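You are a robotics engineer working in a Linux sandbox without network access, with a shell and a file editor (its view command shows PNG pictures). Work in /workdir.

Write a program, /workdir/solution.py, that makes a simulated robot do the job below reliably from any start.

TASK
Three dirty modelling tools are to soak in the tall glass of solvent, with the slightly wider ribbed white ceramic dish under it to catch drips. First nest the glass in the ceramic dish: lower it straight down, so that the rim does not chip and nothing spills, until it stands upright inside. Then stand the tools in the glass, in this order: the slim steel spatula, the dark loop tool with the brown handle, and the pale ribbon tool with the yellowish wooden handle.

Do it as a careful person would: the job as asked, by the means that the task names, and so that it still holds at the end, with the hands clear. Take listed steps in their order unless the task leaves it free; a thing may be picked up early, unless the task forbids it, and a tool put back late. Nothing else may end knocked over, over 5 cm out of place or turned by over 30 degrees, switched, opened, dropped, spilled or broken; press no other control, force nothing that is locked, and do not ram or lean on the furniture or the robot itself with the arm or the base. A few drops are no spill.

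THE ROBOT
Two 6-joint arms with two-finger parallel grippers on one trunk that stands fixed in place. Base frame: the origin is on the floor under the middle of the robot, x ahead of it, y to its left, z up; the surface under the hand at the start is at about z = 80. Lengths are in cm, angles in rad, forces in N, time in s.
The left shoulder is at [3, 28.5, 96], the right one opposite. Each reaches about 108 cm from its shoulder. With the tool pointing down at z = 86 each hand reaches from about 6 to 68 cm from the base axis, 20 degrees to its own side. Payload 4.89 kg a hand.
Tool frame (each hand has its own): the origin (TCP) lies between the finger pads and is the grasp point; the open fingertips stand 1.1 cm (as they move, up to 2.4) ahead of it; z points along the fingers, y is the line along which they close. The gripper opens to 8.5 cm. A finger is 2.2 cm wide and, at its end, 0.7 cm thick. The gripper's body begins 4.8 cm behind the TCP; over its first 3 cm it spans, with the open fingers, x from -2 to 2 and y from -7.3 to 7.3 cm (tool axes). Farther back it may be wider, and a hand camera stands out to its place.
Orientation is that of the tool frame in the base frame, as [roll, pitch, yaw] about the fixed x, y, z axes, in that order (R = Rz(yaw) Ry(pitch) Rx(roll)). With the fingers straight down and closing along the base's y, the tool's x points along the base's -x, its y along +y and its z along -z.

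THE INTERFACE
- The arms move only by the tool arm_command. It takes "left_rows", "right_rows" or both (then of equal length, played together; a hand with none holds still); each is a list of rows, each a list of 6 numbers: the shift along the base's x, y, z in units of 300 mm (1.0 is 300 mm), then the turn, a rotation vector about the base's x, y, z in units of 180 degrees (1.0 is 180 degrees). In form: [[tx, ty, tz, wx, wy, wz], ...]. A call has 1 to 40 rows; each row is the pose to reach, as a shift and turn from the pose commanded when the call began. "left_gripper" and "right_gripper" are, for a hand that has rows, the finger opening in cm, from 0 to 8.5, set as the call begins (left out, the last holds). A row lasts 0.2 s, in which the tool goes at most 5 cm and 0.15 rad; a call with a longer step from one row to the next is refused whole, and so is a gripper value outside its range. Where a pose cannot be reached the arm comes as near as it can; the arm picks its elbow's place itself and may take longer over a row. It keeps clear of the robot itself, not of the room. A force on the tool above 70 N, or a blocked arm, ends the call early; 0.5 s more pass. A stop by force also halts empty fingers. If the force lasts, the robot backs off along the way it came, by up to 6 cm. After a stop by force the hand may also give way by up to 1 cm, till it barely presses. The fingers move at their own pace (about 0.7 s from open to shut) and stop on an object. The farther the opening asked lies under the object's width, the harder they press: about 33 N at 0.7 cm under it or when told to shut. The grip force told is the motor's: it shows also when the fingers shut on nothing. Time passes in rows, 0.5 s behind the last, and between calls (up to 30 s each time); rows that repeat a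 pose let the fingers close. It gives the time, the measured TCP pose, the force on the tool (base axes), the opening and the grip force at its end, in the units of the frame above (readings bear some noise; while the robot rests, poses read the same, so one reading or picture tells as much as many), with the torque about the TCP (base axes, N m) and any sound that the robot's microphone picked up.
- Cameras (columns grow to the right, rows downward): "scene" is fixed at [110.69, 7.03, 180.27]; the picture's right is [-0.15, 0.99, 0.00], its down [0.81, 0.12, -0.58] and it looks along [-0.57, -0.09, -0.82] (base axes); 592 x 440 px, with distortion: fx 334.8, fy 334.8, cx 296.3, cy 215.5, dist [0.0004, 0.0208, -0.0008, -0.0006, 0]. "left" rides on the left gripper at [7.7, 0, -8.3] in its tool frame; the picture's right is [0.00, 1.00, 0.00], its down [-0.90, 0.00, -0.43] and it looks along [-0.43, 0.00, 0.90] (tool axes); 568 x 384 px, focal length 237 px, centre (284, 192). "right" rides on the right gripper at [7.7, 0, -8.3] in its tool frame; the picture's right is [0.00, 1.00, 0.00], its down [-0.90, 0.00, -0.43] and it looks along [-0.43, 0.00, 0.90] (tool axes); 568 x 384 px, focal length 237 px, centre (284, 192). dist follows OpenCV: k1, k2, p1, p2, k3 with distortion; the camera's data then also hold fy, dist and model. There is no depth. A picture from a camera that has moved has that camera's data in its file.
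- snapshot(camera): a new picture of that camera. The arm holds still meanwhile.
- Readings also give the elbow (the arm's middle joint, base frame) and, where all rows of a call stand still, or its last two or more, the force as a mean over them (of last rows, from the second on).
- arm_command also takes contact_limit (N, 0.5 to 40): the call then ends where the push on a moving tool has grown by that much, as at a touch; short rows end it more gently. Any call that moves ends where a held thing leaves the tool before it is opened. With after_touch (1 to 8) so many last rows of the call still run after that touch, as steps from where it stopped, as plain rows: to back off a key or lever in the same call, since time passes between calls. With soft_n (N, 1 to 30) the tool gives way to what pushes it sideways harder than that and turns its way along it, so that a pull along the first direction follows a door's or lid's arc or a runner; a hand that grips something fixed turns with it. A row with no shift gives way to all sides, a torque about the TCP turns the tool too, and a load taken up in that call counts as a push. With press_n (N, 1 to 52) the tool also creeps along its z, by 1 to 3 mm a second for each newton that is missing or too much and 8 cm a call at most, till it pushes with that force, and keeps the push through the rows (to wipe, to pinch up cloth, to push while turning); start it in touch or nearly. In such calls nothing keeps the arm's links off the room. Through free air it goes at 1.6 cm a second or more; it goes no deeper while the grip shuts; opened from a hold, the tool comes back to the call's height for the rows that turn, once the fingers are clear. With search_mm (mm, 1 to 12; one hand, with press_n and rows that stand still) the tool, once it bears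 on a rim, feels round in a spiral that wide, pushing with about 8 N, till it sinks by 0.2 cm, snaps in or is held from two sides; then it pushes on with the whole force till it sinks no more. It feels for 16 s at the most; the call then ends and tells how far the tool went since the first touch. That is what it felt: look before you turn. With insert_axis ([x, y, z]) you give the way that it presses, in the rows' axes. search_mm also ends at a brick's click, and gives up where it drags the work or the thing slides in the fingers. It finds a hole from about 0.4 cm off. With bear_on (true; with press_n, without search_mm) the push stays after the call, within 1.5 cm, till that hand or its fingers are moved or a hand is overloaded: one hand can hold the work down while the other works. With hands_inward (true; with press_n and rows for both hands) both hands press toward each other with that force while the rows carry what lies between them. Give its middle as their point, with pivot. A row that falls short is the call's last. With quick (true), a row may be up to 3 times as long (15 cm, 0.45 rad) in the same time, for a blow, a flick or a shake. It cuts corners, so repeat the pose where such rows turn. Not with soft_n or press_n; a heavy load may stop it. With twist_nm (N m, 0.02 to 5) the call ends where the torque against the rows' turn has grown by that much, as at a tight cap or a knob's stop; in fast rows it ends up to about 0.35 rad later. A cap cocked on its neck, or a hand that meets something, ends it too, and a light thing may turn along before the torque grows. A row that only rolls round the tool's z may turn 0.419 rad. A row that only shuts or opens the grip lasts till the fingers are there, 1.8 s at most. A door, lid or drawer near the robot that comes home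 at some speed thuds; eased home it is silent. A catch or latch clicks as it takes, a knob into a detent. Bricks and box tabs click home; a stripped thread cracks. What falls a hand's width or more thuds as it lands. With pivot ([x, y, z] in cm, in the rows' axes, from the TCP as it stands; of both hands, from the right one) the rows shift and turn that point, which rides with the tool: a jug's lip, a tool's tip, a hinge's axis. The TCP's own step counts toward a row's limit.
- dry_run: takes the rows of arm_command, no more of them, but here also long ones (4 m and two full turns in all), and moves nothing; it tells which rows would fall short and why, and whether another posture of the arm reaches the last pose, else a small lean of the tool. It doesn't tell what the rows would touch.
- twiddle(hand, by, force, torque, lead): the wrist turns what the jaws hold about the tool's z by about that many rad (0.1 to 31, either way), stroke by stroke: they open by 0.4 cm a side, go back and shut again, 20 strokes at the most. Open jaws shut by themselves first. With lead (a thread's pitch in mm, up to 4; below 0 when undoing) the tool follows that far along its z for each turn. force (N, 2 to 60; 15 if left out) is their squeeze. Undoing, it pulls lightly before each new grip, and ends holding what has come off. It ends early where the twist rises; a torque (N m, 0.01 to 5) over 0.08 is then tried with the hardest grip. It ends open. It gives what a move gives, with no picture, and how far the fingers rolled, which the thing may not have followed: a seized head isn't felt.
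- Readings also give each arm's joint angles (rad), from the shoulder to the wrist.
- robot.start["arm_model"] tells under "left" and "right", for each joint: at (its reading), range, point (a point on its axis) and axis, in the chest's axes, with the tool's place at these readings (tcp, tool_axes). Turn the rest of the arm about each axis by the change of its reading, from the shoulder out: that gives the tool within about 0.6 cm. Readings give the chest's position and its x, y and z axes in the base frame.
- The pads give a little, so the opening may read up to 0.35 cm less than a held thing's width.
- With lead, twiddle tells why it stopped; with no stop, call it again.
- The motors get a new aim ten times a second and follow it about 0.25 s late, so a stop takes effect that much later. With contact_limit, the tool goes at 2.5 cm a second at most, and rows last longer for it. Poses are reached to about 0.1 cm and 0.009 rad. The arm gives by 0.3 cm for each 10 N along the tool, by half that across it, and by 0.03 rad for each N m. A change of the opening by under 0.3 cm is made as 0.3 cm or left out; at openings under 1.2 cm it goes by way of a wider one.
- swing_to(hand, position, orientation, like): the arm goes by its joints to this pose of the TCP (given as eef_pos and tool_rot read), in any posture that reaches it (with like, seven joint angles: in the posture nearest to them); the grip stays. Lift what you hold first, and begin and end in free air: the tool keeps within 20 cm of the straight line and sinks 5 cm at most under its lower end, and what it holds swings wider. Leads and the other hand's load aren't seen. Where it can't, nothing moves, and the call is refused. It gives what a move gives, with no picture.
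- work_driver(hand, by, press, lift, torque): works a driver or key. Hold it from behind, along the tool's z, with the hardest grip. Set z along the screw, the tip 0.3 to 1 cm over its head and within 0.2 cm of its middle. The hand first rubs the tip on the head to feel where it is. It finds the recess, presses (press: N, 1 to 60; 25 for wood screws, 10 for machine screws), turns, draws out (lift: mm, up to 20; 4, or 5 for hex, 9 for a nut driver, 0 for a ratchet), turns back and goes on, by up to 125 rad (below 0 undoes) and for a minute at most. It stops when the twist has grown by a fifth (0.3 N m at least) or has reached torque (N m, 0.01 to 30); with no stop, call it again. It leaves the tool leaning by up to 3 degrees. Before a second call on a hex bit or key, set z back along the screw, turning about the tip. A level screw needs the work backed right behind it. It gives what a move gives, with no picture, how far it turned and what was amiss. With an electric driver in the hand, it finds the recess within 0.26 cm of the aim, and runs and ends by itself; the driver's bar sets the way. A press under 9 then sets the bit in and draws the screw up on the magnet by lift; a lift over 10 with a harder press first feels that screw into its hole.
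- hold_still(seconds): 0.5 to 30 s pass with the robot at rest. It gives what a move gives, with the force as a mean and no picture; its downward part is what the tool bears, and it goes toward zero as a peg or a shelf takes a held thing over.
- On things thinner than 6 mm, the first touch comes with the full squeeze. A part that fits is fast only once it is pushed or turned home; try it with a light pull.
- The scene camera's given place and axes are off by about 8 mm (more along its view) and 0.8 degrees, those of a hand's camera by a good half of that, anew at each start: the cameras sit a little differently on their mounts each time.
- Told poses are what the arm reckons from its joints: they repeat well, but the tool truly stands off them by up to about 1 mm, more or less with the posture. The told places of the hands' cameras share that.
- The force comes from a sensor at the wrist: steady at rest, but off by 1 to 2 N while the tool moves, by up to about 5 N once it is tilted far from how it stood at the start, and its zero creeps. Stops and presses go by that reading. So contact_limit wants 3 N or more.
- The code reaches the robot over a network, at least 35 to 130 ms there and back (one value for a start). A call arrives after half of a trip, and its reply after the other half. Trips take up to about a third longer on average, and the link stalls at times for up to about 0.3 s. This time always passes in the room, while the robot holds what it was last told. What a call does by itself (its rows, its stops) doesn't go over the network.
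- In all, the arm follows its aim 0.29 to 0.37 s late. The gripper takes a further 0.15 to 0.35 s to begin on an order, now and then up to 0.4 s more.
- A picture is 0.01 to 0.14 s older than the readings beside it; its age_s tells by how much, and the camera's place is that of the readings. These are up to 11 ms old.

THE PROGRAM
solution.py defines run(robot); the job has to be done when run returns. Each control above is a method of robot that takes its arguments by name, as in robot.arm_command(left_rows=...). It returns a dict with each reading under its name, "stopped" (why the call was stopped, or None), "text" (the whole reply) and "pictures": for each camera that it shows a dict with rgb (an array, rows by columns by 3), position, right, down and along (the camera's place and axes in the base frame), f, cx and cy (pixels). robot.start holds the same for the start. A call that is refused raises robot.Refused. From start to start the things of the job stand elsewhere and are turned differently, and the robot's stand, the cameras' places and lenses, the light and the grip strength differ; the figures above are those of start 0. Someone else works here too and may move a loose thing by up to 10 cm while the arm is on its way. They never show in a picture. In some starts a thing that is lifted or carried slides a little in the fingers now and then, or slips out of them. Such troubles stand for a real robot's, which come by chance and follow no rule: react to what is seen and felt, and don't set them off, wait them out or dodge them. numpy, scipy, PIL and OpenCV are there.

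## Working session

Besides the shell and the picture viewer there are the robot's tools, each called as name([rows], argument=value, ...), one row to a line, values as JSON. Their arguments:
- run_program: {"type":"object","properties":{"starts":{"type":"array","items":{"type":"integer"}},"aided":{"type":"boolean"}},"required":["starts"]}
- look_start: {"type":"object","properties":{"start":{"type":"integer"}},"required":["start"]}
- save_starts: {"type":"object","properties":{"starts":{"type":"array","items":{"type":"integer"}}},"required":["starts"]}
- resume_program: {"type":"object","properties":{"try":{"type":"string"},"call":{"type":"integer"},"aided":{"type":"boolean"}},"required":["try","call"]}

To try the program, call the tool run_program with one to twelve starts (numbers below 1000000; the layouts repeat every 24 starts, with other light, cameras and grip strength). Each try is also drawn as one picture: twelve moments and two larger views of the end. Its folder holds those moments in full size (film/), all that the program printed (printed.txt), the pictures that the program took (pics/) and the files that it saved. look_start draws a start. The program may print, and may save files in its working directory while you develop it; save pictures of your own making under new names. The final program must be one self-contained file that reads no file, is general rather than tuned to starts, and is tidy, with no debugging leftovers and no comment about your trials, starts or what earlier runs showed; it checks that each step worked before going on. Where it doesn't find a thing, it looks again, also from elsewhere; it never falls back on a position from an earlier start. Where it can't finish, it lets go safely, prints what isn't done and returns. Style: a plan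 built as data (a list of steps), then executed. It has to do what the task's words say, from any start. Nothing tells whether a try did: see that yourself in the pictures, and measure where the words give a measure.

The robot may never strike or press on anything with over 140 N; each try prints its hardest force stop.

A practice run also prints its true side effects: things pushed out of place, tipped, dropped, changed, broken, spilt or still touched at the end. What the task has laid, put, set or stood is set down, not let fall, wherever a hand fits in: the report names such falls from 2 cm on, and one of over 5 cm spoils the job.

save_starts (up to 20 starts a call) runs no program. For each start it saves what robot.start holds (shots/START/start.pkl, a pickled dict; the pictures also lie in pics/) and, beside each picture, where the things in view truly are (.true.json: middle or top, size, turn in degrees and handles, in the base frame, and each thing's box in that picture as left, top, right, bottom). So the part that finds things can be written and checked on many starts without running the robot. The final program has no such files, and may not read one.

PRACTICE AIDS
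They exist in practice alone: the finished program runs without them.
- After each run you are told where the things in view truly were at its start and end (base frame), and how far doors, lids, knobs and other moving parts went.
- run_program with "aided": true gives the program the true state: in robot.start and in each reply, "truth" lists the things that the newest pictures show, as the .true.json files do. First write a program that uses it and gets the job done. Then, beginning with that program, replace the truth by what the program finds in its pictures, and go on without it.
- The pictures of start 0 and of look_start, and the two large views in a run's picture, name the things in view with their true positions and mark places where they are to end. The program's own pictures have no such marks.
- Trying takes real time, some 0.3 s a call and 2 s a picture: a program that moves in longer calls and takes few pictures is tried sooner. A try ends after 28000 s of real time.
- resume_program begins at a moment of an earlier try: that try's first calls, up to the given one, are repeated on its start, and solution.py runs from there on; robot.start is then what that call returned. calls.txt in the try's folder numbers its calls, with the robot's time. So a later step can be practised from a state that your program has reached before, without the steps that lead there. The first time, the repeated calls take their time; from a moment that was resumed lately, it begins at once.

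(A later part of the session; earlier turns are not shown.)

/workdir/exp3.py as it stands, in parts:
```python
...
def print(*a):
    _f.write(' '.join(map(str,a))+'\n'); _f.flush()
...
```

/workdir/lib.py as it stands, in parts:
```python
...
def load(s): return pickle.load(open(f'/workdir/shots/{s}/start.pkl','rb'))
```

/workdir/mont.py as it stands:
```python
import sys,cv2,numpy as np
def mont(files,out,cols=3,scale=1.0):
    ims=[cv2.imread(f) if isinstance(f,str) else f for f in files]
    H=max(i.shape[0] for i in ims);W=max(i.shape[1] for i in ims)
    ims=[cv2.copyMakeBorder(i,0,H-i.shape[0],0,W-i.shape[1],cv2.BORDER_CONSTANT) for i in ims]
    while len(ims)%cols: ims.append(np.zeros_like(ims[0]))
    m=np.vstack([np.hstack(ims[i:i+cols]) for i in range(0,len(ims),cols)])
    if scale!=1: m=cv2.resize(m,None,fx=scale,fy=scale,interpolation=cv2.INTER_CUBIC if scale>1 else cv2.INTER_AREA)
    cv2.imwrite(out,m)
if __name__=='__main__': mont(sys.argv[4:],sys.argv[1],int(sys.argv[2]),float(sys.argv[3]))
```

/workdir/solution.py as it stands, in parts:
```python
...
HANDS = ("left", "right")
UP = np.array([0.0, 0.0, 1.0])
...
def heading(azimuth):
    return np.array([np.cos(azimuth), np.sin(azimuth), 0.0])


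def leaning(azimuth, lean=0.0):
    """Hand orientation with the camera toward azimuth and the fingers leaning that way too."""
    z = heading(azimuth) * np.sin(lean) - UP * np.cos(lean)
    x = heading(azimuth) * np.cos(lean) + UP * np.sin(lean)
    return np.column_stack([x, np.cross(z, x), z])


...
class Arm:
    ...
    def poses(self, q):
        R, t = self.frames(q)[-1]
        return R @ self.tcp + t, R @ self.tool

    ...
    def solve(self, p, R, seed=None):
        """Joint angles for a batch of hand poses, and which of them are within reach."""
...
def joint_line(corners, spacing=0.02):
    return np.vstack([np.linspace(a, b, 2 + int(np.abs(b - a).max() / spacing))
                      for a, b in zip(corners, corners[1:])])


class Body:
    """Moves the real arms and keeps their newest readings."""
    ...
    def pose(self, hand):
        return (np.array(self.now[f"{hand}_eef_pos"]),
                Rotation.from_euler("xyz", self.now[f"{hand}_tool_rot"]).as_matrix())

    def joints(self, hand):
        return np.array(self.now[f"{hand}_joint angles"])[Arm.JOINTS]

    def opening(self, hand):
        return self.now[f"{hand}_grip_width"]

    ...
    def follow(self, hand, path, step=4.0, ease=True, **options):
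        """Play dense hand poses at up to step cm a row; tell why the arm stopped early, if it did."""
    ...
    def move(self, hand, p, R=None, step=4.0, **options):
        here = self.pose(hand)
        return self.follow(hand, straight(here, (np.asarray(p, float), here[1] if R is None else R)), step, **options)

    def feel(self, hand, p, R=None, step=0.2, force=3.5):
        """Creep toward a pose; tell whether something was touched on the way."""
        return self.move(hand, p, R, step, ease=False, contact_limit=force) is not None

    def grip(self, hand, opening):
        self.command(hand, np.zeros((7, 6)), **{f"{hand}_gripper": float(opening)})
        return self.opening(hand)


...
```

run_program(starts=[1,2,3,4,5,6,7,8], aided=true)

```text
start 1: the program ran to its end; ended at 122 s after 79 calls; force stops 0; side effects: steel spatula is still touched; picture: runs/006_start1/film.png
truly, at the start (base frame, cm): tall glass middle [29.1, -20.2, 87.5], turned -176.0 degrees; spirit dish middle [27.1, 18.5, 82.3], turned 143.0 degrees; steel spatula middle [59.5, -8.8, 85.8], turned -95.0 degrees; dark loop tool middle [92.4, 14.7, 86.8], turned -69.0 degrees; pale ribbon tool middle [93.6, 6.0, 86.4], turned -43.0 degrees; long-nosed pliers middle [64.3, 20.8, 87.1], turned -121.0 degrees; pliers arm middle [67.6, 21.7, 87.1], turned to 0.0 degrees (shut 0.0, open 32.0); bamboo board middle [73.8, 15.2, 86.0], turned -69.0 degrees
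truly, at the end (base frame, cm): tall glass middle [27.1, 18.6, 88.3], turned -177.0 degrees; spirit dish middle [27.1, 18.5, 82.3], turned 143.0 degrees; steel spatula middle [27.1, 17.0, 105.2], turned -92.0 degrees; dark loop tool middle [92.4, 14.7, 86.8], turned -69.0 degrees; pale ribbon tool middle [93.6, 6.0, 86.4], turned -44.0 degrees; clay pellet middle [49.9, 52.7, 81.2]; clay coil middle [54.2, 50.8, 81.0]; clay pellet middle [50.7, 59.4, 81.1]; clay pellet middle [58.7, 48.2, 81.2]; aluminium tray middle [54.5, 55.5, 80.6], turned -86.0 degrees; clay pellet middle [49.6, 63.2, 81.0]; clay coil middle [54.8, 60.7, 80.9]; thick clay roll middle [58.6, 57.0, 81.4]; long-nosed pliers middle [64.3, 20.8, 87.1], turned -121.0 degrees
truly, parts that move: pliers arm turns from 0 (shut) to 32 (open) degrees: 0 at the start, 0 to 0 on the way, 0 at the end; calipers leg turns from -10 (shut) to 70 (open) degrees: 0 at the start, 0 to 0 on the way, 0 at the end; plywood turntable turns from 0 (shut) to 360 (open) degrees: 0 at the start, 0 to 0 on the way, -0 at the end

start 2: the program ran to its end; ended at 184 s after 112 calls; force stops 0; side effects: loop tool is still touched; picture: runs/006_start2/film.png
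truly, at the start (base frame, cm): tall glass middle [40.9, -9.6, 87.5], turned -31.0 degrees; spirit dish middle [28.2, -19.2, 82.3], turned 87.0 degrees; steel spatula middle [59.5, -13.8, 85.8], turned -95.0 degrees; dark loop tool middle [92.4, 9.7, 86.8], turned -69.0 degrees; pale ribbon tool middle [93.6, 1.0, 86.4], turned -43.0 degrees; clay nugget middle [66.2, -20.5, 86.0]; lid middle [92.0, -58.0, 103.5], turned -75.0 degrees; calipers middle [54.0, -59.2, 80.4], turned -84.0 degrees; purple clay shaper middle [64.0, -13.6, 85.8], turned -107.0 degrees; size list middle [84.7, -22.0, 87.3], its own corners [[68.1, -16.1, 87.4], [74.8, -36.6, 87.3], [101.3, -27.9, 87.1], [94.6, -7.4, 87.3]], 100% lying open; muscle chart middle [84.9, -22.0, 87.4], its own corners [[68.2, -16.1, 87.4], [75.0, -36.6, 87.4], [101.5, -27.9, 87.2], [94.7, -7.3, 87.4]], 100% lying open; clay twist middle [73.5, -12.8, 87.2]; calipers leg middle [50.0, -57.0, 80.4], turned to 0.0 degrees (shut -10.0, open 70.0); white spirit bottle middle [92.0, -58.0, 92.1], turned -75.0 degrees; brown wooden board middle [86.5, -19.4, 86.4], turned -67.0 degrees; art brush middle [61.5, -65.0, 80.5], turned -86.0 degrees
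truly, at the end (base frame, cm): tall glass middle [28.2, -19.2, 88.3], turned -31.0 degrees; spirit dish middle [28.2, -19.2, 82.3], turned 87.0 degrees; steel spatula middle [28.2, -20.8, 90.1], turned -88.0 degrees; dark loop tool middle [28.6, -19.0, 104.4], turned -147.0 degrees; pale ribbon tool middle [93.6, 1.0, 86.4], turned -44.0 degrees; calipers leg middle [50.0, -57.0, 80.4], turned to 0.0 degrees (shut -10.0, open 70.0); calipers middle [54.0, -59.2, 80.4], turned -84.0 degrees; purple clay shaper middle [64.0, -13.5, 85.8], turned -107.0 degrees
truly, parts that move: calipers leg turns from -10 (shut) to 70 (open) degrees: 0 at the start, 0 to 0 on the way, 0 at the end; plywood turntable turns from 0 (shut) to 360 (open) degrees: 0 at the start, -0.1 to 0 on the way, -0.1 at the end; pliers arm turns from 0 (shut) to 32 (open) degrees: 0 at the start, 0 to 0 on the way, 0 at the end

start 3: the program ran to its end; ended at 278 s after 154 calls; force stops 0; side effects: none; picture: runs/006_start3/film.png
truly, at the start (base frame, cm): tall glass middle [27.4, -32.5, 87.5], turned -98.0 degrees; spirit dish middle [26.4, 11.7, 82.3], turned 59.0 degrees; steel spatula middle [59.5, -8.8, 85.8], turned -95.0 degrees; dark loop tool middle [92.4, 14.7, 86.8], turned -69.0 degrees; pale ribbon tool middle [93.6, 6.0, 86.4], turned -43.0 degrees; clay nugget middle [66.2, -15.5, 86.0]; purple clay shaper middle [64.0, -8.6, 85.8], turned -107.0 degrees; calipers leg middle [50.0, -52.0, 80.4], turned to 0.0 degrees (shut -10.0, open 70.0); calipers middle [54.0, -54.2, 80.4], turned -84.0 degrees
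truly, at the end (base frame, cm): tall glass middle [26.4, 11.7, 88.3], turned -98.0 degrees; spirit dish middle [26.4, 11.7, 82.3], turned 59.0 degrees; steel spatula middle [27.0, 11.0, 89.7], turned -112.0 degrees; dark loop tool middle [26.8, 12.7, 87.4], turned 179.0 degrees; pale ribbon tool middle [25.6, 12.6, 90.0], turned -43.0 degrees; clay pellet middle [49.9, 52.7, 81.2]; calipers leg middle [50.0, -52.0, 80.4], turned to 0.0 degrees (shut -10.0, open 70.0); clay coil middle [54.2, 50.8, 81.0]; clay pellet middle [50.7, 59.4, 81.1]; calipers middle [54.0, -54.2, 80.4], turned -84.0 degrees; clay pellet middle [49.6, 63.2, 81.0]; aluminium tray middle [54.5, 55.5, 80.6], turned -86.0 degrees; clay pellet middle [58.7, 48.2, 81.2]
truly, parts that move: calipers leg turns from -10 (shut) to 70 (open) degrees: 0 at the start, 0 to 0 on the way, 0 at the end; plywood turntable turns from 0 (shut) to 360 (open) degrees: 0 at the start, -0.1 to 0 on the way, -0.1 at the end; pliers arm turns from 0 (shut) to 32 (open) degrees: 0 at the start, 0 to 0 on the way, 0 at the end; middle bench drawer slides from 0 (shut) to 360 (open) mm: 0 at the start, 0 to 0 on the way, 0 at the end

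start 4: the program ran to its end; ended at 272 s after 154 calls; force stops 0; side effects: none; picture: runs/006_start4/film.png
truly, at the start (base frame, cm): tall glass middle [24.8, -22.3, 87.5], turned -38.0 degrees; spirit dish middle [23.2, 5.1, 82.3], turned -6.0 degrees; steel spatula middle [59.5, 1.2, 85.8], turned -95.0 degrees; dark loop tool middle [92.4, 24.7, 86.8], turned -69.0 degrees; pale ribbon tool middle [93.6, 16.0, 86.4], turned -43.0 degrees; long-nosed pliers middle [64.3, 30.8, 87.1], turned -121.0 degrees; pliers arm middle [67.6, 31.7, 87.1], turned to 0.0 degrees (shut 0.0, open 32.0); clay dog model middle [79.6, 10.7, 97.8], turned -67.0 degrees; bamboo board middle [73.8, 25.2, 86.0], turned -69.0 degrees; purple clay shaper middle [64.0, 1.4, 85.8], turned -107.0 degrees; clay nugget middle [66.2, -5.5, 86.0]; clay twist middle [73.5, 2.2, 87.2]
truly, at the end (base frame, cm): tall glass middle [23.2, 5.2, 88.3], turned -38.0 degrees; spirit dish middle [23.2, 5.1, 82.3], turned -6.0 degrees; steel spatula middle [28.9, 2.4, 80.3], turned -130.0 degrees; dark loop tool middle [88.3, 30.8, 86.8], turned -69.0 degrees; pale ribbon tool middle [23.0, 6.2, 89.9], turned -66.0 degrees; calipers leg middle [50.0, -42.0, 80.4], turned to 0.0 degrees (shut -10.0, open 70.0); clay pellet middle [49.9, 62.7, 81.2]; calipers middle [54.0, -44.2, 80.4], turned -84.0 degrees
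truly, parts that move: pliers arm turns from 0 (shut) to 32 (open) degrees: 0 at the start, 0 to 0 on the way, 0 at the end; calipers leg turns from -10 (shut) to 70 (open) degrees: 0 at the start, 0 to 0 on the way, 0 at the end; plywood turntable turns from 0 (shut) to 360 (open) degrees: 0 at the start, -0.1 to 0.1 on the way, -0.1 at the end; right bench drawer slides from 0 (shut) to 360 (open) mm: 0 at the start, 0 to 0 on the way, 0 at the end; middle bench drawer slides from 0 (shut) to 360 (open) mm: 0 at the start, 0 to 0 on the way, 0 at the end

start 5: the program ran to its end; ended at 271 s after 154 calls; force stops 0; side effects: none; picture: runs/006_start5/film.png
truly, at the start (base frame, cm): tall glass middle [30.9, -30.6, 87.5], turned 162.0 degrees; spirit dish middle [31.8, 2.5, 82.3], turned -4.0 degrees; steel spatula middle [59.5, -8.8, 85.8], turned -95.0 degrees; dark loop tool middle [92.4, 14.7, 86.8], turned -69.0 degrees; pale ribbon tool middle [93.6, 6.0, 86.4], turned -43.0 degrees
truly, at the end (base frame, cm): tall glass middle [31.8, 2.4, 88.3], turned 162.0 degrees; spirit dish middle [31.8, 2.5, 82.3], turned -4.0 degrees; steel spatula middle [32.3, 1.5, 89.8], turned -111.0 degrees; dark loop tool middle [32.6, 3.3, 87.4], turned 163.0 degrees; pale ribbon tool middle [31.4, 3.7, 90.0], turned -68.0 degrees; clay pellet middle [49.9, 52.7, 81.2]; calipers leg middle [50.0, -52.0, 80.4], turned to 0.0 degrees (shut -10.0, open 70.0); clay coil middle [54.2, 50.8, 81.0]; clay pellet middle [50.7, 59.4, 81.1]; calipers middle [54.0, -54.2, 80.4], turned -84.0 degrees; clay pellet middle [49.6, 63.2, 81.0]; aluminium tray middle [54.5, 55.5, 80.6], turned -86.0 degrees; clay pellet middle [58.7, 48.2, 81.2]
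truly, parts that move: calipers leg turns from -10 (shut) to 70 (open) degrees: 0 at the start, 0 to 0 on the way, 0 at the end; plywood turntable turns from 0 (shut) to 360 (open) degrees: 0 at the start, -0.1 to 0 on the way, -0.1 at the end; pliers arm turns from 0 (shut) to 32 (open) degrees: 0 at the start, 0 to 0 on the way, 0 at the end

start 6: the program ran to its end; ended at 279 s after 154 calls; force stops 0; side effects: none; picture: runs/006_start6/film.png
truly, at the start (base frame, cm): tall glass middle [26.5, -5.3, 87.5], turned -58.0 degrees; spirit dish middle [26.6, 7.0, 82.3], turned 78.0 degrees; steel spatula middle [59.5, -8.8, 85.8], turned -95.0 degrees; dark loop tool middle [92.4, 14.7, 86.8], turned -69.0 degrees; pale ribbon tool middle [93.6, 6.0, 86.4], turned -43.0 degrees; long-nosed pliers middle [64.3, 20.8, 87.1], turned -121.0 degrees
truly, at the end (base frame, cm): tall glass middle [26.6, 7.0, 88.3], turned -58.0 degrees; spirit dish middle [26.6, 7.0, 82.3], turned 78.0 degrees; steel spatula middle [57.0, -2.9, 85.8], turned -95.0 degrees; dark loop tool middle [27.7, 7.4, 87.5], turned -166.0 degrees; pale ribbon tool middle [26.4, 8.1, 89.9], turned -72.0 degrees; clay pellet middle [49.9, 52.7, 81.2]; calipers leg middle [50.0, -52.0, 80.4], turned to 0.0 degrees (shut -10.0, open 70.0); clay coil middle [54.2, 50.8, 81.0]; clay pellet middle [50.7, 59.4, 81.1]; calipers middle [54.0, -54.2, 80.4], turned -84.0 degrees; clay pellet middle [49.6, 63.2, 81.0]; aluminium tray middle [54.5, 55.5, 80.6], turned -86.0 degrees; clay pellet middle [58.7, 48.2, 81.2]
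truly, parts that move: calipers leg turns from -10 (shut) to 70 (open) degrees: 0 at the start, 0 to 0 on the way, 0 at the end; plywood turntable turns from 0 (shut) to 360 (open) degrees: 0 at the start, -0.2 to 0 on the way, -0.2 at the end; pliers arm turns from 0 (shut) to 32 (open) degrees: 0 at the start, 0 to 0 on the way, 0 at the end; middle bench drawer slides from 0 (shut) to 360 (open) mm: 0 at the start, 0 to 0 on the way, 0 at the end

start 7: the program ran to its end; ended at 242 s after 143 calls; force stops 0; side effects: brush jar tipped; spilled 79 ml or g; ribbon tool is still touched; something was spilt; picture: runs/006_start7/film.png
truly, at the start (base frame, cm): tall glass middle [31.1, -26.0, 87.5], turned 30.0 degrees; spirit dish middle [33.5, -3.6, 82.3], turned 117.0 degrees; steel spatula middle [59.5, -8.8, 85.8], turned -95.0 degrees; dark loop tool middle [92.4, 14.8, 86.8], turned -69.0 degrees; pale ribbon tool middle [93.6, 6.0, 86.4], turned -43.0 degrees; calipers middle [54.1, -54.2, 80.4], turned -84.0 degrees; clay nugget middle [66.2, -15.5, 86.0]; calipers leg middle [50.0, -52.0, 80.4], turned to 0.0 degrees (shut -10.0, open 70.0); lid middle [92.0, -53.0, 103.5], turned -75.0 degrees
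truly, at the end (base frame, cm): tall glass middle [37.5, -34.8, 83.1], turned 28.0 degrees; spirit dish middle [33.5, -3.6, 82.3], turned 117.0 degrees; steel spatula middle [29.9, -46.4, 80.3], turned 117.0 degrees; dark loop tool middle [92.1, 15.0, 86.8], turned -66.0 degrees; pale ribbon tool middle [49.3, -14.3, 111.3], turned -45.0 degrees; calipers leg middle [50.0, -52.0, 80.4], turned to 0.0 degrees (shut -10.0, open 70.0); calipers middle [54.1, -54.2, 80.4], turned -84.0 degrees; purple clay shaper middle [64.0, -8.5, 85.8], turned -107.0 degrees; art brush middle [61.5, -60.0, 80.5], turned -86.0 degrees; clay nugget middle [66.2, -15.5, 86.0]; ruler middle [47.5, -80.0, 80.1], turned -88.0 degrees; clay twist middle [73.5, -7.8, 87.2]; pencil middle [53.5, -82.0, 80.4], turned -95.0 degrees; clay dog model middle [79.6, 0.8, 97.8], turned -67.0 degrees; sponge middle [74.0, -68.0, 81.6]
truly, parts that move: calipers leg turns from -10 (shut) to 70 (open) degrees: 0 at the start, 0 to 0 on the way, 0 at the end; plywood turntable turns from 0 (shut) to 360 (open) degrees: 0 at the start, -0.1 to 0 on the way, -0.1 at the end; pliers arm turns from 0 (shut) to 32 (open) degrees: 0 at the start, 0 to 0 on the way, 0 at the end

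start 8: the program ran to its end; ended at 276 s after 154 calls; force stops 0; side effects: none; picture: runs/006_start8/film.png
truly, at the start (base frame, cm): tall glass middle [25.5, -37.0, 87.5], turned 107.0 degrees; spirit dish middle [26.0, 5.2, 82.3], turned 73.0 degrees; steel spatula middle [59.5, -8.8, 85.8], turned -95.0 degrees; dark loop tool middle [92.4, 14.7, 86.8], turned -69.0 degrees; pale ribbon tool middle [93.6, 6.0, 86.4], turned -43.0 degrees; long-nosed pliers middle [64.3, 20.8, 87.1], turned -121.0 degrees; pliers arm middle [67.6, 21.7, 87.1], turned to 0.0 degrees (shut 0.0, open 32.0); purple clay shaper middle [64.0, -8.6, 85.8], turned -107.0 degrees; bamboo board middle [73.8, 15.2, 86.0], turned -69.0 degrees; clay dog model middle [79.6, 0.7, 97.8], turned -67.0 degrees; clay twist middle [73.5, -7.8, 87.2]; clay nugget middle [66.2, -15.5, 86.0]
truly, at the end (base frame, cm): tall glass middle [25.9, 5.1, 88.3], turned 108.0 degrees; spirit dish middle [26.0, 5.2, 82.3], turned 73.0 degrees; steel spatula middle [59.5, -8.8, 85.8], turned -95.0 degrees; dark loop tool middle [27.1, 5.3, 87.6], turned -177.0 degrees; pale ribbon tool middle [25.6, 5.9, 89.9], turned -69.0 degrees; clay pellet middle [49.9, 52.7, 81.2]; calipers leg middle [50.0, -52.0, 80.4], turned to 0.0 degrees (shut -10.0, open 70.0); clay coil middle [54.2, 50.8, 81.0]; clay pellet middle [50.7, 59.4, 81.1]; calipers middle [54.0, -54.2, 80.4], turned -84.0 degrees; clay pellet middle [49.6, 63.2, 81.0]; aluminium tray middle [54.5, 55.5, 80.6], turned -86.0 degrees; clay pellet middle [58.7, 48.2, 81.2]
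truly, parts that move: pliers arm turns from 0 (shut) to 32 (open) degrees: 0 at the start, 0 to 0 on the way, 0 at the end; calipers leg turns from -10 (shut) to 70 (open) degrees: 0 at the start, 0 to 0 on the way, 0 at the end; plywood turntable turns from 0 (shut) to 360 (open) degrees: 0 at the start, 0 to 0.1 on the way, 0 at the end; right bench drawer slides from 0 (shut) to 360 (open) mm: 0 at the start, 0 to 0 on the way, 0 at the end; middle bench drawer slides from 0 (shut) to 360 (open) mm: 0 at the start, 0 to 0 on the way, 0 at the end
```

```bash
cd /workdir; for s in 1 2; do tail -n 2 runs/006_start$s/log.txt | cut -c1-250; done;  for s in 4 6 7 8; do echo == $s; grep -v "^{\|^None\|^[0-9.]* {" runs/006_start$s/log.txt | sed "s/steel spatula/SP/g; s/dark loop tool/LO/g; s/pale ribbon tool/RI/g; s/tall glass/GL/g; s/MOVED//" | cut -c1-130 | head -14; done; echo; for s in 3 4 5 6 7 8; do grep "^insert\|^grip" runs/006_start$s/log.txt | tr '\n' '|'; echo; done
```

```text
0.37 {'name': 'steel spatula', 'centre': [27.1, 17.1, 107.0], 'size': [16.0, 0.8, 0.6], 'yaw': -89.0, 'tilt': 81, 'foot_top_z': [99.1, 115.0]}
FAILED the right arm refused a move: row 1 steps farther than a row can; nothing moved
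0.76 {'name': 'dark loop tool', 'centre': [28.6, -19.0, 104.6], 'size': [11.2, 1.7, 0.8], 'yaw': -147.0, 'tilt': 76, 'foot_top_z': [99.1, 110.2]}
FAILED the left arm refused a move: row 1 steps farther than a row can; nothing moved
== 4
glass 6.29 59.1
   held 61.4 GL [24.8, -22.3, 87.5] -38.0 -> [24.8, -22.3, 93.5] -38.0 0 [86.0, 101.0]
   held 65.3 GL [24.8, -22.3, 93.5] -38.0 -> [23.2, 5.1, 93.4] -38.0 0 [85.9, 101.0]
True [23.19  5.14 93.36] 6.29
   nested 76.8 GL [23.2, 5.1, 93.4] -38.0 -> [23.2, 5.2, 88.3] -38.0 0 [80.8, 95.8]
SP touch True [ 0.02  0.   -0.05] 98.1
grip 0.37 28.3
   SP lifted 104.2 SP [59.5, 1.2, 85.8] -95.0 -> [59.5, 1.2, 88.8] -95.0 0 [88.5, 89.1]
stopped in row 20 (right hand): the held thing left the tool; the commanded pose is now the measured one
   SP above 111.0 SP [59.5, 1.2, 88.8] -95.0 -> [28.9, 2.4, 80.3] -130.0 1 [80.0, 80.6]
insert False [-0.02  0.01 -1.01] 123.5 0.0
LO touch True [ 0.03  0.02 -0.11] 160.1
grip 0.78 32.9
   LO lifted 166.2 LO [92.4, 24.7, 86.8] -68.0 -> [92.4, 24.7, 89.8] -69.0 2 [89.3, 90.3]
== 6
glass 6.24 62.0
   held 64.6 GL [26.5, -5.3, 87.5] -58.0 -> [26.5, -5.3, 93.6] -58.0 0 [86.1, 101.1]
   held 67.2 GL [26.5, -5.3, 93.6] -58.0 -> [26.5, 7.0, 93.5] -58.0 0 [86.0, 101.1]
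True [26.64  7.04 93.25] 6.24
   nested 79.2 GL [26.5, 7.0, 93.5] -58.0 -> [26.6, 7.0, 88.3] -58.0 0 [80.8, 95.8]
   SP near 96.7 SP [59.5, -8.8, 85.8] -95.0 -> [57.0, -3.0, 85.8] -95.0 0 [85.5, 86.1]
SP touch True [ 0.01  0.   -0.04] 101.0
grip 0.0 34.0
insert False [-0.02  0.01 -0.98] 127.8 0.0
LO touch True [-0.04 -0.02 -0.12] 164.8
grip 0.77 44.0
   LO lifted 171.2 LO [92.4, 14.7, 86.8] -68.0 -> [92.5, 14.6, 89.8] -68.0 2 [89.3, 90.3]
   LO above 182.8 LO [92.5, 14.6, 89.8] -68.0 -> [27.0, 7.2, 104.5] -147.0 76 [99.0, 110.1]
insert True [-0.04 -0.06  0.75] 195.3 0.77
== 7
glass 6.23 58.1
   held 60.2 GL [31.1, -26.0, 87.5] 30.0 -> [36.3, -35.4, 83.1] 28.0 89 [79.5, 86.8]
False [33.46 -3.58 92.06] 5.21
SP touch True [ 0.02  0.01 -0.02] 95.9
grip 0.34 35.4
   SP lifted 101.9 SP [59.5, -8.8, 85.8] -95.0 -> [59.5, -8.8, 88.8] -95.0 0 [88.5, 89.1]
   SP above 108.7 SP [59.5, -8.8, 88.8] -95.0 -> [36.3, -36.9, 107.1] -89.0 80 [99.1, 115.0]
insert True [ 0.05 -0.07  3.93] 121.0 0.34
   SP in 121.0 SP [36.3, -36.9, 107.1] -89.0 -> [36.4, -36.7, 94.1] -92.0 76 [86.2, 101.9]
   SP out 126.3 GL [36.3, -35.5, 83.1] 28.0 -> [37.5, -34.8, 83.1] 28.0 89 [78.7, 87.6]
   SP out 126.3 SP [36.4, -36.7, 94.1] -92.0 -> [29.9, -46.4, 80.3] 117.0 180 [80.0, 80.6]
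LO touch True [ 0.03  0.08 -0.12] 157.8
grip 0.76 39.9
   LO lifted 163.8 LO [92.4, 14.7, 86.8] -69.0 -> [92.1, 15.0, 86.8] -66.0 5 [86.3, 87.4]
== 8
glass 6.23 58.9
   held 61.4 GL [25.5, -37.0, 87.5] 107.0 -> [25.5, -37.0, 93.5] 107.0 0 [86.0, 101.0]
   held 67.0 GL [25.5, -37.0, 93.5] 107.0 -> [26.0, 5.2, 93.5] 107.0 0 [86.0, 101.1]
True [25.99  5.15 93.26] 6.23
   nested 78.6 GL [26.0, 5.2, 93.5] 107.0 -> [26.0, 5.1, 88.3] 107.0 0 [80.8, 95.8]
SP touch True [ 0.02 -0.03  0.02] 99.9
grip 0.36 23.5
insert False [ 0.06  0.01 -0.94] 125.8 0.0
LO touch True [-0.    0.04 -0.12] 163.5
grip 0.76 27.5
   LO lifted 169.5 LO [92.4, 14.7, 86.8] -69.0 -> [92.4, 14.7, 89.8] -69.0 3 [89.3, 90.3]
   LO above 180.8 LO [92.4, 14.7, 89.8] -69.0 -> [26.6, 5.6, 104.5] -151.0 80 [98.9, 110.1]
insert True [ 0.01 -0.01  0.75] 193.1 0.76
   LO in 193.1 LO [26.6, 5.6, 104.6] -151.0 -> [26.6, 5.6, 88.3] -151.0 80 [82.7, 93.9]

grip 0.36 40.3|insert True [0.   0.01 0.12] 127.3 0.36|grip 0.76 44.5|insert True [ 0.02 -0.01  2.21] 193.6 0.76|grip 1.32 44.3|insert True [-0.02 -0.02 -0.07] 259.6 1.28|
grip 0.37 28.3|insert False [-0.02  0.01 -1.01] 123.5 0.0|grip 0.78 32.9|insert True [ 0.   -0.06  0.71] 189.2 0.0|grip 1.33 32.8|insert True [-0.03  0.05 -0.1 ] 253.9 1.29|
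grip 0.41 37.0|insert True [0.   0.01 0.12] 124.5 0.41|grip 0.76 41.9|insert True [-0.02 -0.02  2.26] 188.9 0.76|grip 1.32 41.5|insert True [ 0.03  0.03 -0.02] 253.7 0.76|
grip 0.0 34.0|insert False [-0.02  0.01 -0.98] 127.8 0.0|grip 0.77 44.0|insert True [-0.04 -0.06  0.75] 195.3 0.77|grip 1.31 44.0|insert True [ 0.02 -0.02 -0.08] 261.5 1.28|
grip 0.34 35.4|insert True [ 0.05 -0.07  3.93] 121.0 0.34|grip 0.76 39.9|insert False [ 0.03  0.02 -0.97] 185.5 0.0|grip 1.29 39.8|
grip 0.36 23.5|insert False [ 0.06  0.01 -0.94] 125.8 0.0|grip 0.76 27.5|insert True [ 0.01 -0.01  0.75] 193.1 0.76|grip 1.33 27.8|insert True [ 0.01  0.04 -0.2 ] 258.1 0.76|
```

```bash
cd /workdir; grep -n "stopped\|left the\|MOVED.*loop" runs/006_start4/log.txt runs/006_start7/log.txt runs/006_start8/log.txt | cut -c1-200; sed -n 7,12p runs/006_start8/log.txt | cut -c1-200; grep -n "held\|left the" runs/006_start7/calls.txt | head; sed -n 40,50p runs/006_start7/calls.txt | cut -c1-200; python3 - <<'E'
import pickle,cv2
from mont import mont
ims=[]
for s,tags in ((7,('glass','held')),(8,('steel spatula near','steel spatula gripped','steel spatula lifted'))):
  L=pickle.load(open(f'runs/006_start{s}/log.pkl','rb'))
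  for e in L:
    if e['tag'] in tags:
        im=e['pic']['rgb'][...,::-1].copy(); cv2.putText(im,e['tag']+' '+e['cam'],(5,20),0,.7,(0,255,0),2); ims.append(im)
        print(s,e['tag'],e['now']['t'],e['now']['right_eef_pos'],e['now']['right_grip_width'],[(t['centre'],t['foot_top_z']) for t in e['truth'] if t['name']==('tall glass' if s==7 else 'steel spatula')])
mont(ims,'v/a.png',4,0.7)
E
```

```text
runs/006_start4/log.txt:12:stopped in row 20 (right hand): the held thing left the tool; the commanded pose is now the measured one
runs/006_start4/log.txt:20:  MOVED dark loop tool lifted 166.2 dark loop tool [92.4, 24.7, 86.8] -68.0 -> [92.4, 24.7, 89.8] -69.0 2 [89.3, 90.3]
runs/006_start4/log.txt:22:stopped in row 6 (left hand): the held thing left the tool; the commanded pose is now the measured one
runs/006_start4/log.txt:23:  MOVED dark loop tool above 176.9 dark loop tool [92.4, 24.7, 89.8] -69.0 -> [88.3, 30.8, 86.8] -69.0 5 [86.3, 87.4]
runs/006_start7/log.txt:20:  MOVED dark loop tool lifted 163.8 dark loop tool [92.4, 14.7, 86.8] -69.0 -> [92.1, 15.0, 86.8] -66.0 5 [86.3, 87.4]
runs/006_start8/log.txt:17:  MOVED dark loop tool lifted 169.5 dark loop tool [92.4, 14.7, 86.8] -69.0 -> [92.4, 14.7, 89.8] -69.0 3 [89.3, 90.3]
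runs/006_start8/log.txt:20:  MOVED dark loop tool above 180.8 dark loop tool [92.4, 14.7, 89.8] -69.0 -> [26.6, 5.6, 104.5] -151.0 80 [98.9, 110.1]
runs/006_start8/log.txt:23:  MOVED dark loop tool in 193.1 dark loop tool [26.6, 5.6, 104.6] -151.0 -> [26.6, 5.6, 88.3] -151.0 80 [82.7, 93.9]
runs/006_start8/log.txt:25:  MOVED dark loop tool out 198.3 dark loop tool [26.6, 5.6, 88.3] -151.0 -> [27.1, 5.3, 87.6] -176.0 79 [82.0, 93.3]
steel spatula touch True [ 0.02 -0.03  0.02] 99.9
grip 0.36 23.5
0.0 {'name': 'steel spatula', 'centre': [59.5, -8.8, 85.8], 'size': [16.0, 0.8, 0.6], 'yaw': -95.0, 'tilt': 0, 'foot_top_z': [85.5, 86.1]}
None
0.0 {'name': 'steel spatula', 'centre': [59.5, -8.8, 85.8], 'size': [16.0, 0.8, 0.6], 'yaw': -95.0, 'tilt': 0, 'foot_top_z': [85.5, 86.1]}
insert False [ 0.06  0.01 -0.94] 125.8 0.0
40 51.8 s arm_command
41 51.8 s snapshot
42 53.2 s arm_command
43 55.3 s arm_command
44 58.1 s arm_command
45 60.2 s arm_command
46 60.3 s snapshot
47 63.7 s arm_command
48 63.8 s snapshot
49 63.8 s snapshot
50 65.3 s arm_command
7 glass 50.1 [31.08, -25.98, 109.94] 8.51 [([31.1, -26.0, 87.5], [80.0, 95.0])]
7 glass 51.8 [31.08, -26.06, 101.01] 8.51 [([31.1, -26.0, 87.5], [80.0, 95.0])]
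7 held 60.2 [31.07, -25.95, 98.47] 5.24 [([36.3, -35.4, 83.1], [79.5, 86.8])]
7 held 63.7 [33.51, -3.58, 98.49] 5.24 [([36.3, -35.4, 83.1], [79.5, 86.7])]
7 held 63.7 [33.51, -3.58, 98.49] 5.24 [([36.3, -35.4, 83.1], [79.5, 86.7])]
8 steel spatula near 95.6 [58.92, -15.93, 90.32] 2.84 [([59.5, -8.8, 85.8], [85.5, 86.1])]
8 steel spatula gripped 104.1 [58.99, -14.94, 87.82] 0.36 [([59.5, -8.8, 85.8], [85.5, 86.1])]
8 steel spatula lifted 105.8 [58.98, -14.94, 90.71] 0.0 [([59.5, -8.8, 85.8], [85.5, 86.1])]
```

View /workdir/v/a.png

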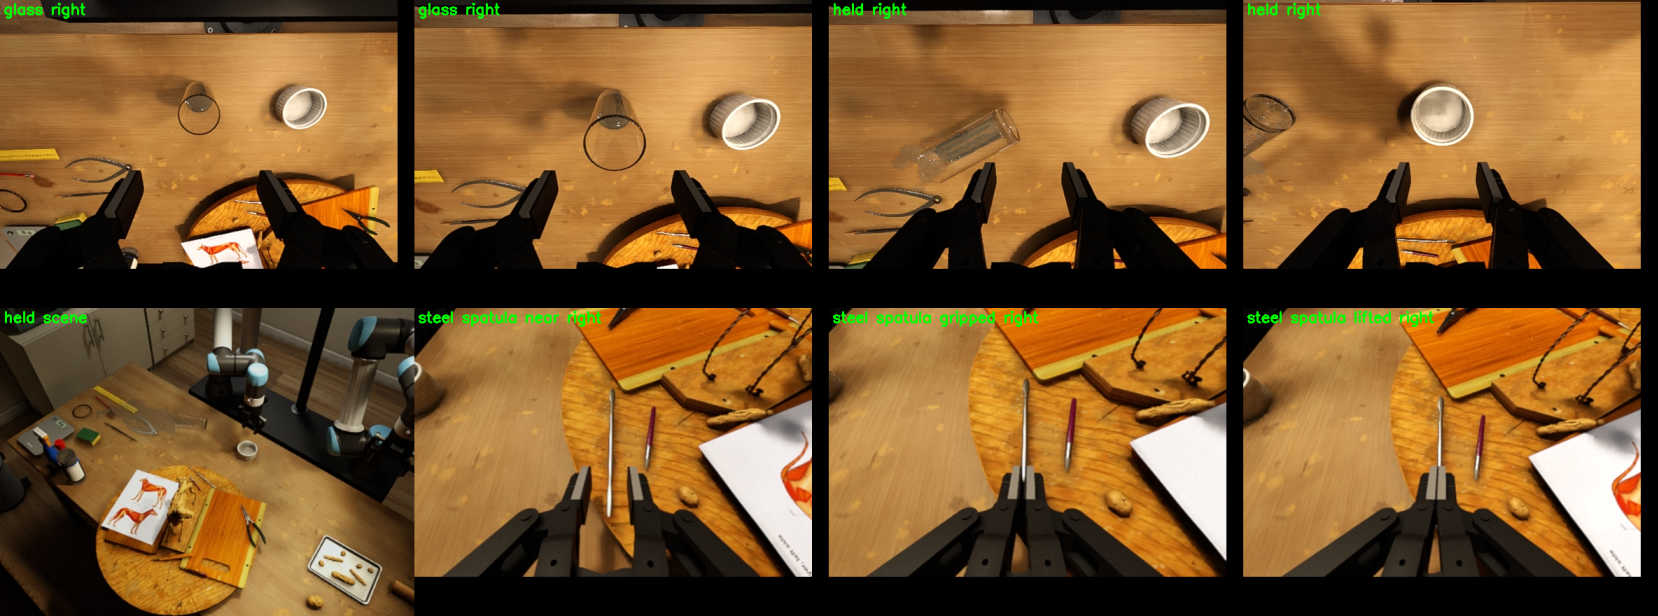

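```bash
cd /workdir; cat > exp4.py <<'E'
import pickle
def run(robot):
    st=dict(robot.start)
    if 'arm_model' not in st: st['arm_model']=pickle.load(open('/workdir/shots/7/start.pkl','rb'))['arm_model']; robot.start=st
    B=Body(robot); h='right'
    print(B.now['right_grip_width'],B.now['right_grip_force'])
    for i in range(12):
        s=B.move(h,B.pose(h)[0]+UP*.5,step=1,ease=False)
        x=robot.snapshot(camera=h)
        print(B.now['t'],B.pose(h)[0],B.opening(h),B.now['right_grip_force'],B.now['right_ft_force'],s,[(t['centre'],t['tilt']) for t in x['truth'] if t['name']=='tall glass'])
E
cat src/*.py exp4.py > solution.py
```

```text
(no output)
```

resume_program(try="runs/006_start7", call=44, aided=true)

```text
start 7: the program ran to its end; ended at 70 s after 24 calls; force stops 0; side effects: none; picture: runs/007_start7/film.png
truly, at the start (base frame, cm): tall glass middle [31.1, -26.0, 87.5], turned 30.0 degrees; spirit dish middle [33.5, -3.6, 82.3], turned 117.0 degrees; steel spatula middle [59.5, -8.8, 85.8], turned -95.0 degrees; dark loop tool middle [92.4, 14.8, 86.8], turned -69.0 degrees; pale ribbon tool middle [93.6, 6.0, 86.4], turned -43.0 degrees; calipers middle [54.1, -54.2, 80.4], turned -84.0 degrees; clay nugget middle [66.2, -15.5, 86.0]; calipers leg middle [50.0, -52.0, 80.4], turned to 0.0 degrees (shut -10.0, open 70.0); lid middle [92.0, -53.0, 103.5], turned -75.0 degrees
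truly, at the end (base frame, cm): tall glass middle [31.1, -26.1, 87.5], turned 25.0 degrees; spirit dish middle [33.5, -3.6, 82.3], turned 117.0 degrees; steel spatula middle [59.5, -8.8, 85.8], turned -95.0 degrees; dark loop tool middle [92.4, 14.8, 86.8], turned -69.0 degrees; pale ribbon tool middle [93.6, 6.0, 86.4], turned -43.0 degrees; calipers leg middle [50.0, -52.0, 80.4], turned to 0.0 degrees (shut -10.0, open 70.0); clay nugget middle [66.2, -15.5, 86.0]; calipers middle [54.1, -54.2, 80.4], turned -84.0 degrees; purple clay shaper middle [64.0, -8.6, 85.8], turned -107.0 degrees; clay pellet middle [49.9, 52.7, 81.2]; clay coil middle [54.2, 50.8, 81.0]; clay pellet middle [50.7, 59.4, 81.1]; clay pellet middle [49.6, 63.2, 81.0]; aluminium tray middle [54.5, 55.5, 80.6], turned -86.0 degrees; clay pellet middle [58.7, 48.3, 81.2]
truly, parts that move: calipers leg turns from -10 (shut) to 70 (open) degrees: 0 at the start, 0 to 0 on the way, 0 at the end; plywood turntable turns from 0 (shut) to 360 (open) degrees: 0 at the start, 0 to 0 on the way, 0 at the end; pliers arm turns from 0 (shut) to 32 (open) degrees: 0 at the start, 0 to 0 on the way, 0 at the end
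6.23 38.8
59.0 [ 31.11 -25.97  92.83] 6.23 38.0 [-0.1, 0.2, -2.9] None [([31.1, -26.0, 87.8], 0)]
59.9 [ 31.16 -25.93  93.46] 6.23 38.6 [0.5, -0.1, -3.0] None [([31.1, -25.9, 88.4], 0)]
60.8 [ 31.11 -25.99  93.99] 6.23 38.3 [0.4, -0.6, -3.8] None [([31.1, -26.0, 89.0], 0)]
61.6 [ 31.1  -25.97  94.48] 6.23 38.2 [0.4, -1.0, -2.9] None [([31.1, -26.0, 89.5], 0)]
62.5 [ 31.09 -26.    94.95] 6.23 38.3 [0.3, -0.3, -3.0] None [([31.0, -26.0, 89.9], 0)]
63.4 [ 31.09 -25.96  95.51] 6.23 38.7 [0.0, -0.2, -3.4] None [([31.1, -26.0, 90.5], 0)]
64.3 [ 31.15 -25.92  95.97] 6.23 38.6 [0.1, 0.0, -3.4] None [([31.1, -25.9, 90.9], 0)]
65.3 [ 31.18 -25.94  96.67] 6.5 1.1 [-1.3, -0.1, 7.9] None [([31.1, -26.1, 87.5], 0)]
66.8 [ 31.18 -25.79  97.29] 5.21 0.2 [-0.3, -0.8, -0.1] stopped in row 1 (right hand): the held thing left the tool; the commanded pose is now the measured one [([31.1, -26.1, 87.5], 0)]
67.7 [ 31.17 -25.81  97.8 ] 5.21 0.1 [-0.2, -0.3, 0.7] None [([31.1, -26.1, 87.5], 0)]
68.6 [ 31.19 -25.8   98.27] 5.21 0.0 [0.1, -0.1, -0.1] None [([31.1, -26.1, 87.5], 0)]
69.5 [ 31.17 -25.82  98.77] 5.21 0.1 [0.0, -0.5, -0.6] None [([31.1, -26.1, 87.5], 0)]
```

```bash
cd /workdir; python3 - <<'E'
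import pickle
for s in (4,7,8):
    L=pickle.load(open(f'runs/006_start{s}/log.pkl','rb'))
    calls=[l.split() for l in open(f'runs/006_start{s}/calls.txt')]
    sn=[c[0] for c in calls if c[-1]=='snapshot']
    print(s,[(n,e['tag'][:9]+e['tag'][-7:]) for n,e in zip(sn,L) if 'gripped' in e['tag'] or 'lifted' in e['tag']])
E
cat > exp4.py <<'E'
import pickle
def run(robot):
    st=dict(robot.start)
    if 'arm_model' not in st: st['arm_model']=pickle.load(open('/workdir/shots/7/start.pkl','rb'))['arm_model']; robot.start=st
    B=Body(robot); h=min(HANDS,key=B.opening)
    print(B.opening(h),B.now[h+'_grip_force'])
    for i in range(12):
        s=B.move(h,B.pose(h)[0]+UP*.5,step=1,ease=False)
        x=robot.snapshot(camera=h)
        print(B.now['t'],B.pose(h)[0][2],B.opening(h),B.now[h+'_grip_force'],s and s[:60],[(t['foot_top_z']) for t in x['truth'] if t['name']==('steel spatula' if h=='right' else 'dark loop tool')])
E
cat src/*.py exp4.py > solution.py
```

```text
4 [('69', 'steel spagripped'), ('71', 'steel spa lifted'), ('101', 'dark loopgripped'), ('103', 'dark loop lifted'), ('134', 'pale ribbgripped'), ('136', 'pale ribb lifted')]
7 [('69', 'steel spagripped'), ('71', 'steel spa lifted'), ('101', 'dark loopgripped'), ('103', 'dark loop lifted'), ('133', 'pale ribbgripped'), ('135', 'pale ribb lifted')]
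8 [('69', 'steel spagripped'), ('71', 'steel spa lifted'), ('101', 'dark loopgripped'), ('103', 'dark loop lifted'), ('134', 'pale ribbgripped'), ('136', 'pale ribb lifted')]
```

resume_program(try="runs/006_start8", call=69, aided=true)

```text
start 8: the program ran to its end; ended at 115 s after 24 calls; force stops 0; side effects: none; picture: runs/008_start8/film.png
truly, at the start (base frame, cm): tall glass middle [25.5, -37.0, 87.5], turned 107.0 degrees; spirit dish middle [26.0, 5.2, 82.3], turned 73.0 degrees; steel spatula middle [59.5, -8.8, 85.8], turned -95.0 degrees; dark loop tool middle [92.4, 14.7, 86.8], turned -69.0 degrees; pale ribbon tool middle [93.6, 6.0, 86.4], turned -43.0 degrees; long-nosed pliers middle [64.3, 20.8, 87.1], turned -121.0 degrees; pliers arm middle [67.6, 21.7, 87.1], turned to 0.0 degrees (shut 0.0, open 32.0); purple clay shaper middle [64.0, -8.6, 85.8], turned -107.0 degrees; bamboo board middle [73.8, 15.2, 86.0], turned -69.0 degrees; clay dog model middle [79.6, 0.7, 97.8], turned -67.0 degrees; clay twist middle [73.5, -7.8, 87.2]; clay nugget middle [66.2, -15.5, 86.0]
truly, at the end (base frame, cm): tall glass middle [26.0, 5.1, 88.3], turned 107.0 degrees; spirit dish middle [26.0, 5.2, 82.3], turned 73.0 degrees; steel spatula middle [59.5, -8.8, 85.8], turned -95.0 degrees; dark loop tool middle [92.4, 14.7, 86.8], turned -69.0 degrees; pale ribbon tool middle [93.6, 6.0, 86.4], turned -43.0 degrees; clay nugget middle [66.2, -15.6, 86.0]; purple clay shaper middle [64.0, -8.6, 85.8], turned -107.0 degrees; clay twist middle [73.5, -7.8, 87.2]; clay crumb middle [77.3, -7.7, 87.5], turned 9.0 degrees; size list middle [84.7, -17.0, 87.3], its own corners [[68.1, -11.1, 87.4], [74.8, -31.6, 87.3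], [101.3, -22.9, 87.1], [94.6, -2.4, 87.3]], 100% lying open; muscle chart middle [84.9, -17.0, 87.4], its own corners [[68.2, -11.1, 87.4], [75.0, -31.6, 87.4], [101.5, -22.9, 87.2], [94.7, -2.3, 87.4]], 100% lying open; clay dog model middle [79.6, 0.7, 97.8], turned -67.0 degrees; brown wooden board middle [86.5, -14.4, 86.4], turned -67.0 degrees; plywood turntable middle [83.7, -0.1, 84.6], turned to 0.0 degrees (shut 0.0, open 360.0); clay strip middle [85.4, -0.9, 87.8]; bamboo board middle [73.8, 15.2, 86.0], turned -69.0 degrees
truly, parts that move: pliers arm turns from 0 (shut) to 32 (open) degrees: 0 at the start, 0 to 0 on the way, 0 at the end; calipers leg turns from -10 (shut) to 70 (open) degrees: 0 at the start, 0 to 0 on the way, 0 at the end; plywood turntable turns from 0 (shut) to 360 (open) degrees: 0 at the start, 0 to 0 on the way, 0 at the end
0.36 23.3
105.1 88.32 0.36 0.8 None [[85.5, 86.1]]
105.8 88.71 0.0 20.0 stopped in row 1 (right hand): the held thing left the tool; [[85.5, 86.1]]
106.7 89.22 0.0 20.5 None [[85.5, 86.1]]
107.7 89.72 0.0 20.8 None [[85.5, 86.1]]
108.7 90.19 0.0 20.4 None [[85.5, 86.1]]
109.6 90.72 0.0 20.6 None [[85.5, 86.1]]
110.6 91.23 0.0 20.3 None [[85.5, 86.1]]
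111.5 91.7 0.0 20.5 None [[85.5, 86.1]]
112.5 92.21 0.0 20.4 None [[85.5, 86.1]]
113.5 92.73 0.0 20.3 None [[85.5, 86.1]]
114.4 93.24 0.0 20.5 None [[85.5, 86.1]]
115.4 93.66 0.0 20.1 None [[85.5, 86.1]]
```

```bash
cd /workdir; cat > exp4.py <<'E'
import pickle
np.set_printoptions(precision=2,suppress=True,linewidth=170)
r=np.radians
def run(robot):
    B=Body(robot); h='right'; name='steel spatula'
    def tr(): return [t for t in robot.snapshot(camera=h)['truth'] if t['name']==name][0]
    B.follow(h,B.arms[h].poses(joint_line([B.joints(h),B.arms[h].solve(np.array([58,-25,102.]),leaning(r(85),r(50)))[0][0]])))
    B.grip(h,2.2)
    for lean,back,off in ((55,3.2,0),(55,3.2,.1),(55,3.2,.2),(55,4.5,0),(55,4.5,.1),(55,4.5,.2),(45,3.2,.1),(45,3.2,.2),(55,1.5,0),(55,1.5,.1),(55,2.4,.1)):
        t=tr(); az=r(t['yaw']); az+=np.pi*(np.sin(az)<0); u=heading(az); R=leaning(az,r(lean))
        p=np.array([*t['centre'][:2],85.5])-u*(8-back)-R@[-1.1,0,2.4]
        B.move(h,p+UP*1.5,R); B.move(h,p+UP*.4,R); B.feel(h,p-UP*.6,step=.12); z0=B.pose(h)[0][2]-p[2]
        if off: B.move(h,B.pose(h)[0]+UP*off,ease=False)
        w=B.grip(h,0); f=B.now[h+'_ft_force']; q=B.pose(h)[0]
        s=B.move(h,q+UP*3,step=1); t=tr(); w1=B.opening(h)
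        B.move(h,q+UP*3+[-5,0,0],step=4,ease=False);B.move(h,q+UP*3,step=4,ease=False); t2=tr()
        print(lean,back,off,'touch %.2f at %.2f'%(z0,q[2]-p[2]),w,f,w1,B.opening(h),t['foot_top_z'],t2['foot_top_z'],bool(s))
        B.move(h,q+UP*.05,step=1); B.grip(h,2.2); B.move(h,q+UP*3)
E
cat src/*.py exp4.py > solution.py
```

```text
(no output)
```

run_program(starts=[3], aided=true)

```text
start 3: the program ran to its end; ended at 210 s after 153 calls; force stops 0; side effects: none; picture: runs/009_start3/film.png
truly, at the start (base frame, cm): tall glass middle [27.4, -32.5, 87.5], turned -98.0 degrees; spirit dish middle [26.4, 11.7, 82.3], turned 59.0 degrees; steel spatula middle [59.5, -8.8, 85.8], turned -95.0 degrees; dark loop tool middle [92.4, 14.7, 86.8], turned -69.0 degrees; pale ribbon tool middle [93.6, 6.0, 86.4], turned -43.0 degrees; clay nugget middle [66.2, -15.5, 86.0]; purple clay shaper middle [64.0, -8.6, 85.8], turned -107.0 degrees; calipers leg middle [50.0, -52.0, 80.4], turned to 0.0 degrees (shut -10.0, open 70.0); calipers middle [54.0, -54.2, 80.4], turned -84.0 degrees
truly, at the end (base frame, cm): tall glass middle [27.4, -32.5, 87.5], turned -98.0 degrees; spirit dish middle [26.4, 11.7, 82.3], turned 59.0 degrees; steel spatula middle [59.6, -8.8, 85.8], turned -100.0 degrees; dark loop tool middle [92.4, 14.7, 86.8], turned -69.0 degrees; pale ribbon tool middle [93.6, 6.0, 86.4], turned -44.0 degrees; clay nugget middle [66.2, -15.5, 86.0]; purple clay shaper middle [64.0, -8.6, 85.8], turned -107.0 degrees; clay twist middle [73.5, -7.8, 87.2]; clay crumb middle [77.3, -7.7, 87.5], turned 9.0 degrees; size list middle [84.6, -17.0, 87.3], its own corners [[68.0, -11.1, 87.4], [74.7, -31.6, 87.3], [101.2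, -23.0, 87.1], [94.5, -2.4, 87.3]], 100% lying open; muscle chart middle [84.8, -17.0, 87.4], its own corners [[68.2, -11.0, 87.4], [74.9, -31.5, 87.4], [101.4, -22.9, 87.2], [94.7, -2.4, 87.4]], 100% lying open; brown wooden board middle [86.5, -14.4, 86.4], turned -68.0 degrees; clay dog model middle [79.6, 0.7, 97.8], turned -67.0 degrees; plywood turntable middle [83.7, -0.1, 84.6], turned to -0.1 degrees (shut 0.0, open 360.0); clay strip middle [85.4, -0.9, 87.8]; bamboo board middle [73.8, 15.2, 86.0], turned -69.0 degrees
truly, parts that move: calipers leg turns from -10 (shut) to 70 (open) degrees: 0 at the start, 0 to 0 on the way, 0 at the end; plywood turntable turns from 0 (shut) to 360 (open) degrees: 0 at the start, -0.1 to 0.1 on the way, -0.1 at the end; pliers arm turns from 0 (shut) to 32 (open) degrees: 0 at the start, 0 to 0 on the way, 0 at the end
55 3.2 0 touch 0.01 at 0.01 0.32 [-0.8, 0.2, 0.5] 0.32 0.32 [88.5, 89.0] [88.5, 89.0] False
55 3.2 0.1 touch -0.01 at 0.11 0.36 [-0.9, 0.2, 0.6] 0.36 0.36 [88.5, 89.0] [88.5, 89.1] False
55 3.2 0.2 touch 0.00 at 0.29 0.0 [-0.9, 0.2, 2.9] 0.0 0.0 [85.5, 86.1] [85.5, 86.1] True
55 4.5 0 touch 0.01 at 0.02 0.53 [-0.7, 0.3, 1.0] 0.53 0.53 [88.5, 89.0] [88.5, 89.1] False
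55 4.5 0.1 touch 0.00 at 0.10 0.53 [-1.0, 0.1, 0.4] 0.53 0.53 [88.4, 89.0] [88.5, 89.1] False
55 4.5 0.2 touch 0.01 at 0.19 0.53 [-0.7, 0.3, 0.6] 0.53 0.53 [88.5, 89.0] [88.5, 89.1] False
45 3.2 0.1 touch 0.02 at 0.13 0.32 [-0.3, 0.3, 0.4] 0.32 0.32 [88.4, 89.0] [88.5, 89.1] False
45 3.2 0.2 touch 0.02 at 0.31 0.0 [-0.4, 0.0, 2.9] 0.0 0.0 [85.5, 86.1] [85.5, 86.1] True
55 1.5 0 touch 0.00 at 0.00 0.17 [-0.5, 0.0, 0.8] 0.17 0.17 [88.4, 89.2] [88.4, 89.3] False
55 1.5 0.1 touch 0.01 at 0.09 0.17 [-0.8, 0.3, 0.7] 0.17 0.17 [88.4, 89.3] [88.3, 89.2] False
55 2.4 0.1 touch 0.00 at 0.08 0.21 [-0.6, -0.1, 0.7] 0.21 0.21 [88.4, 89.3] [88.3, 89.2] False
```

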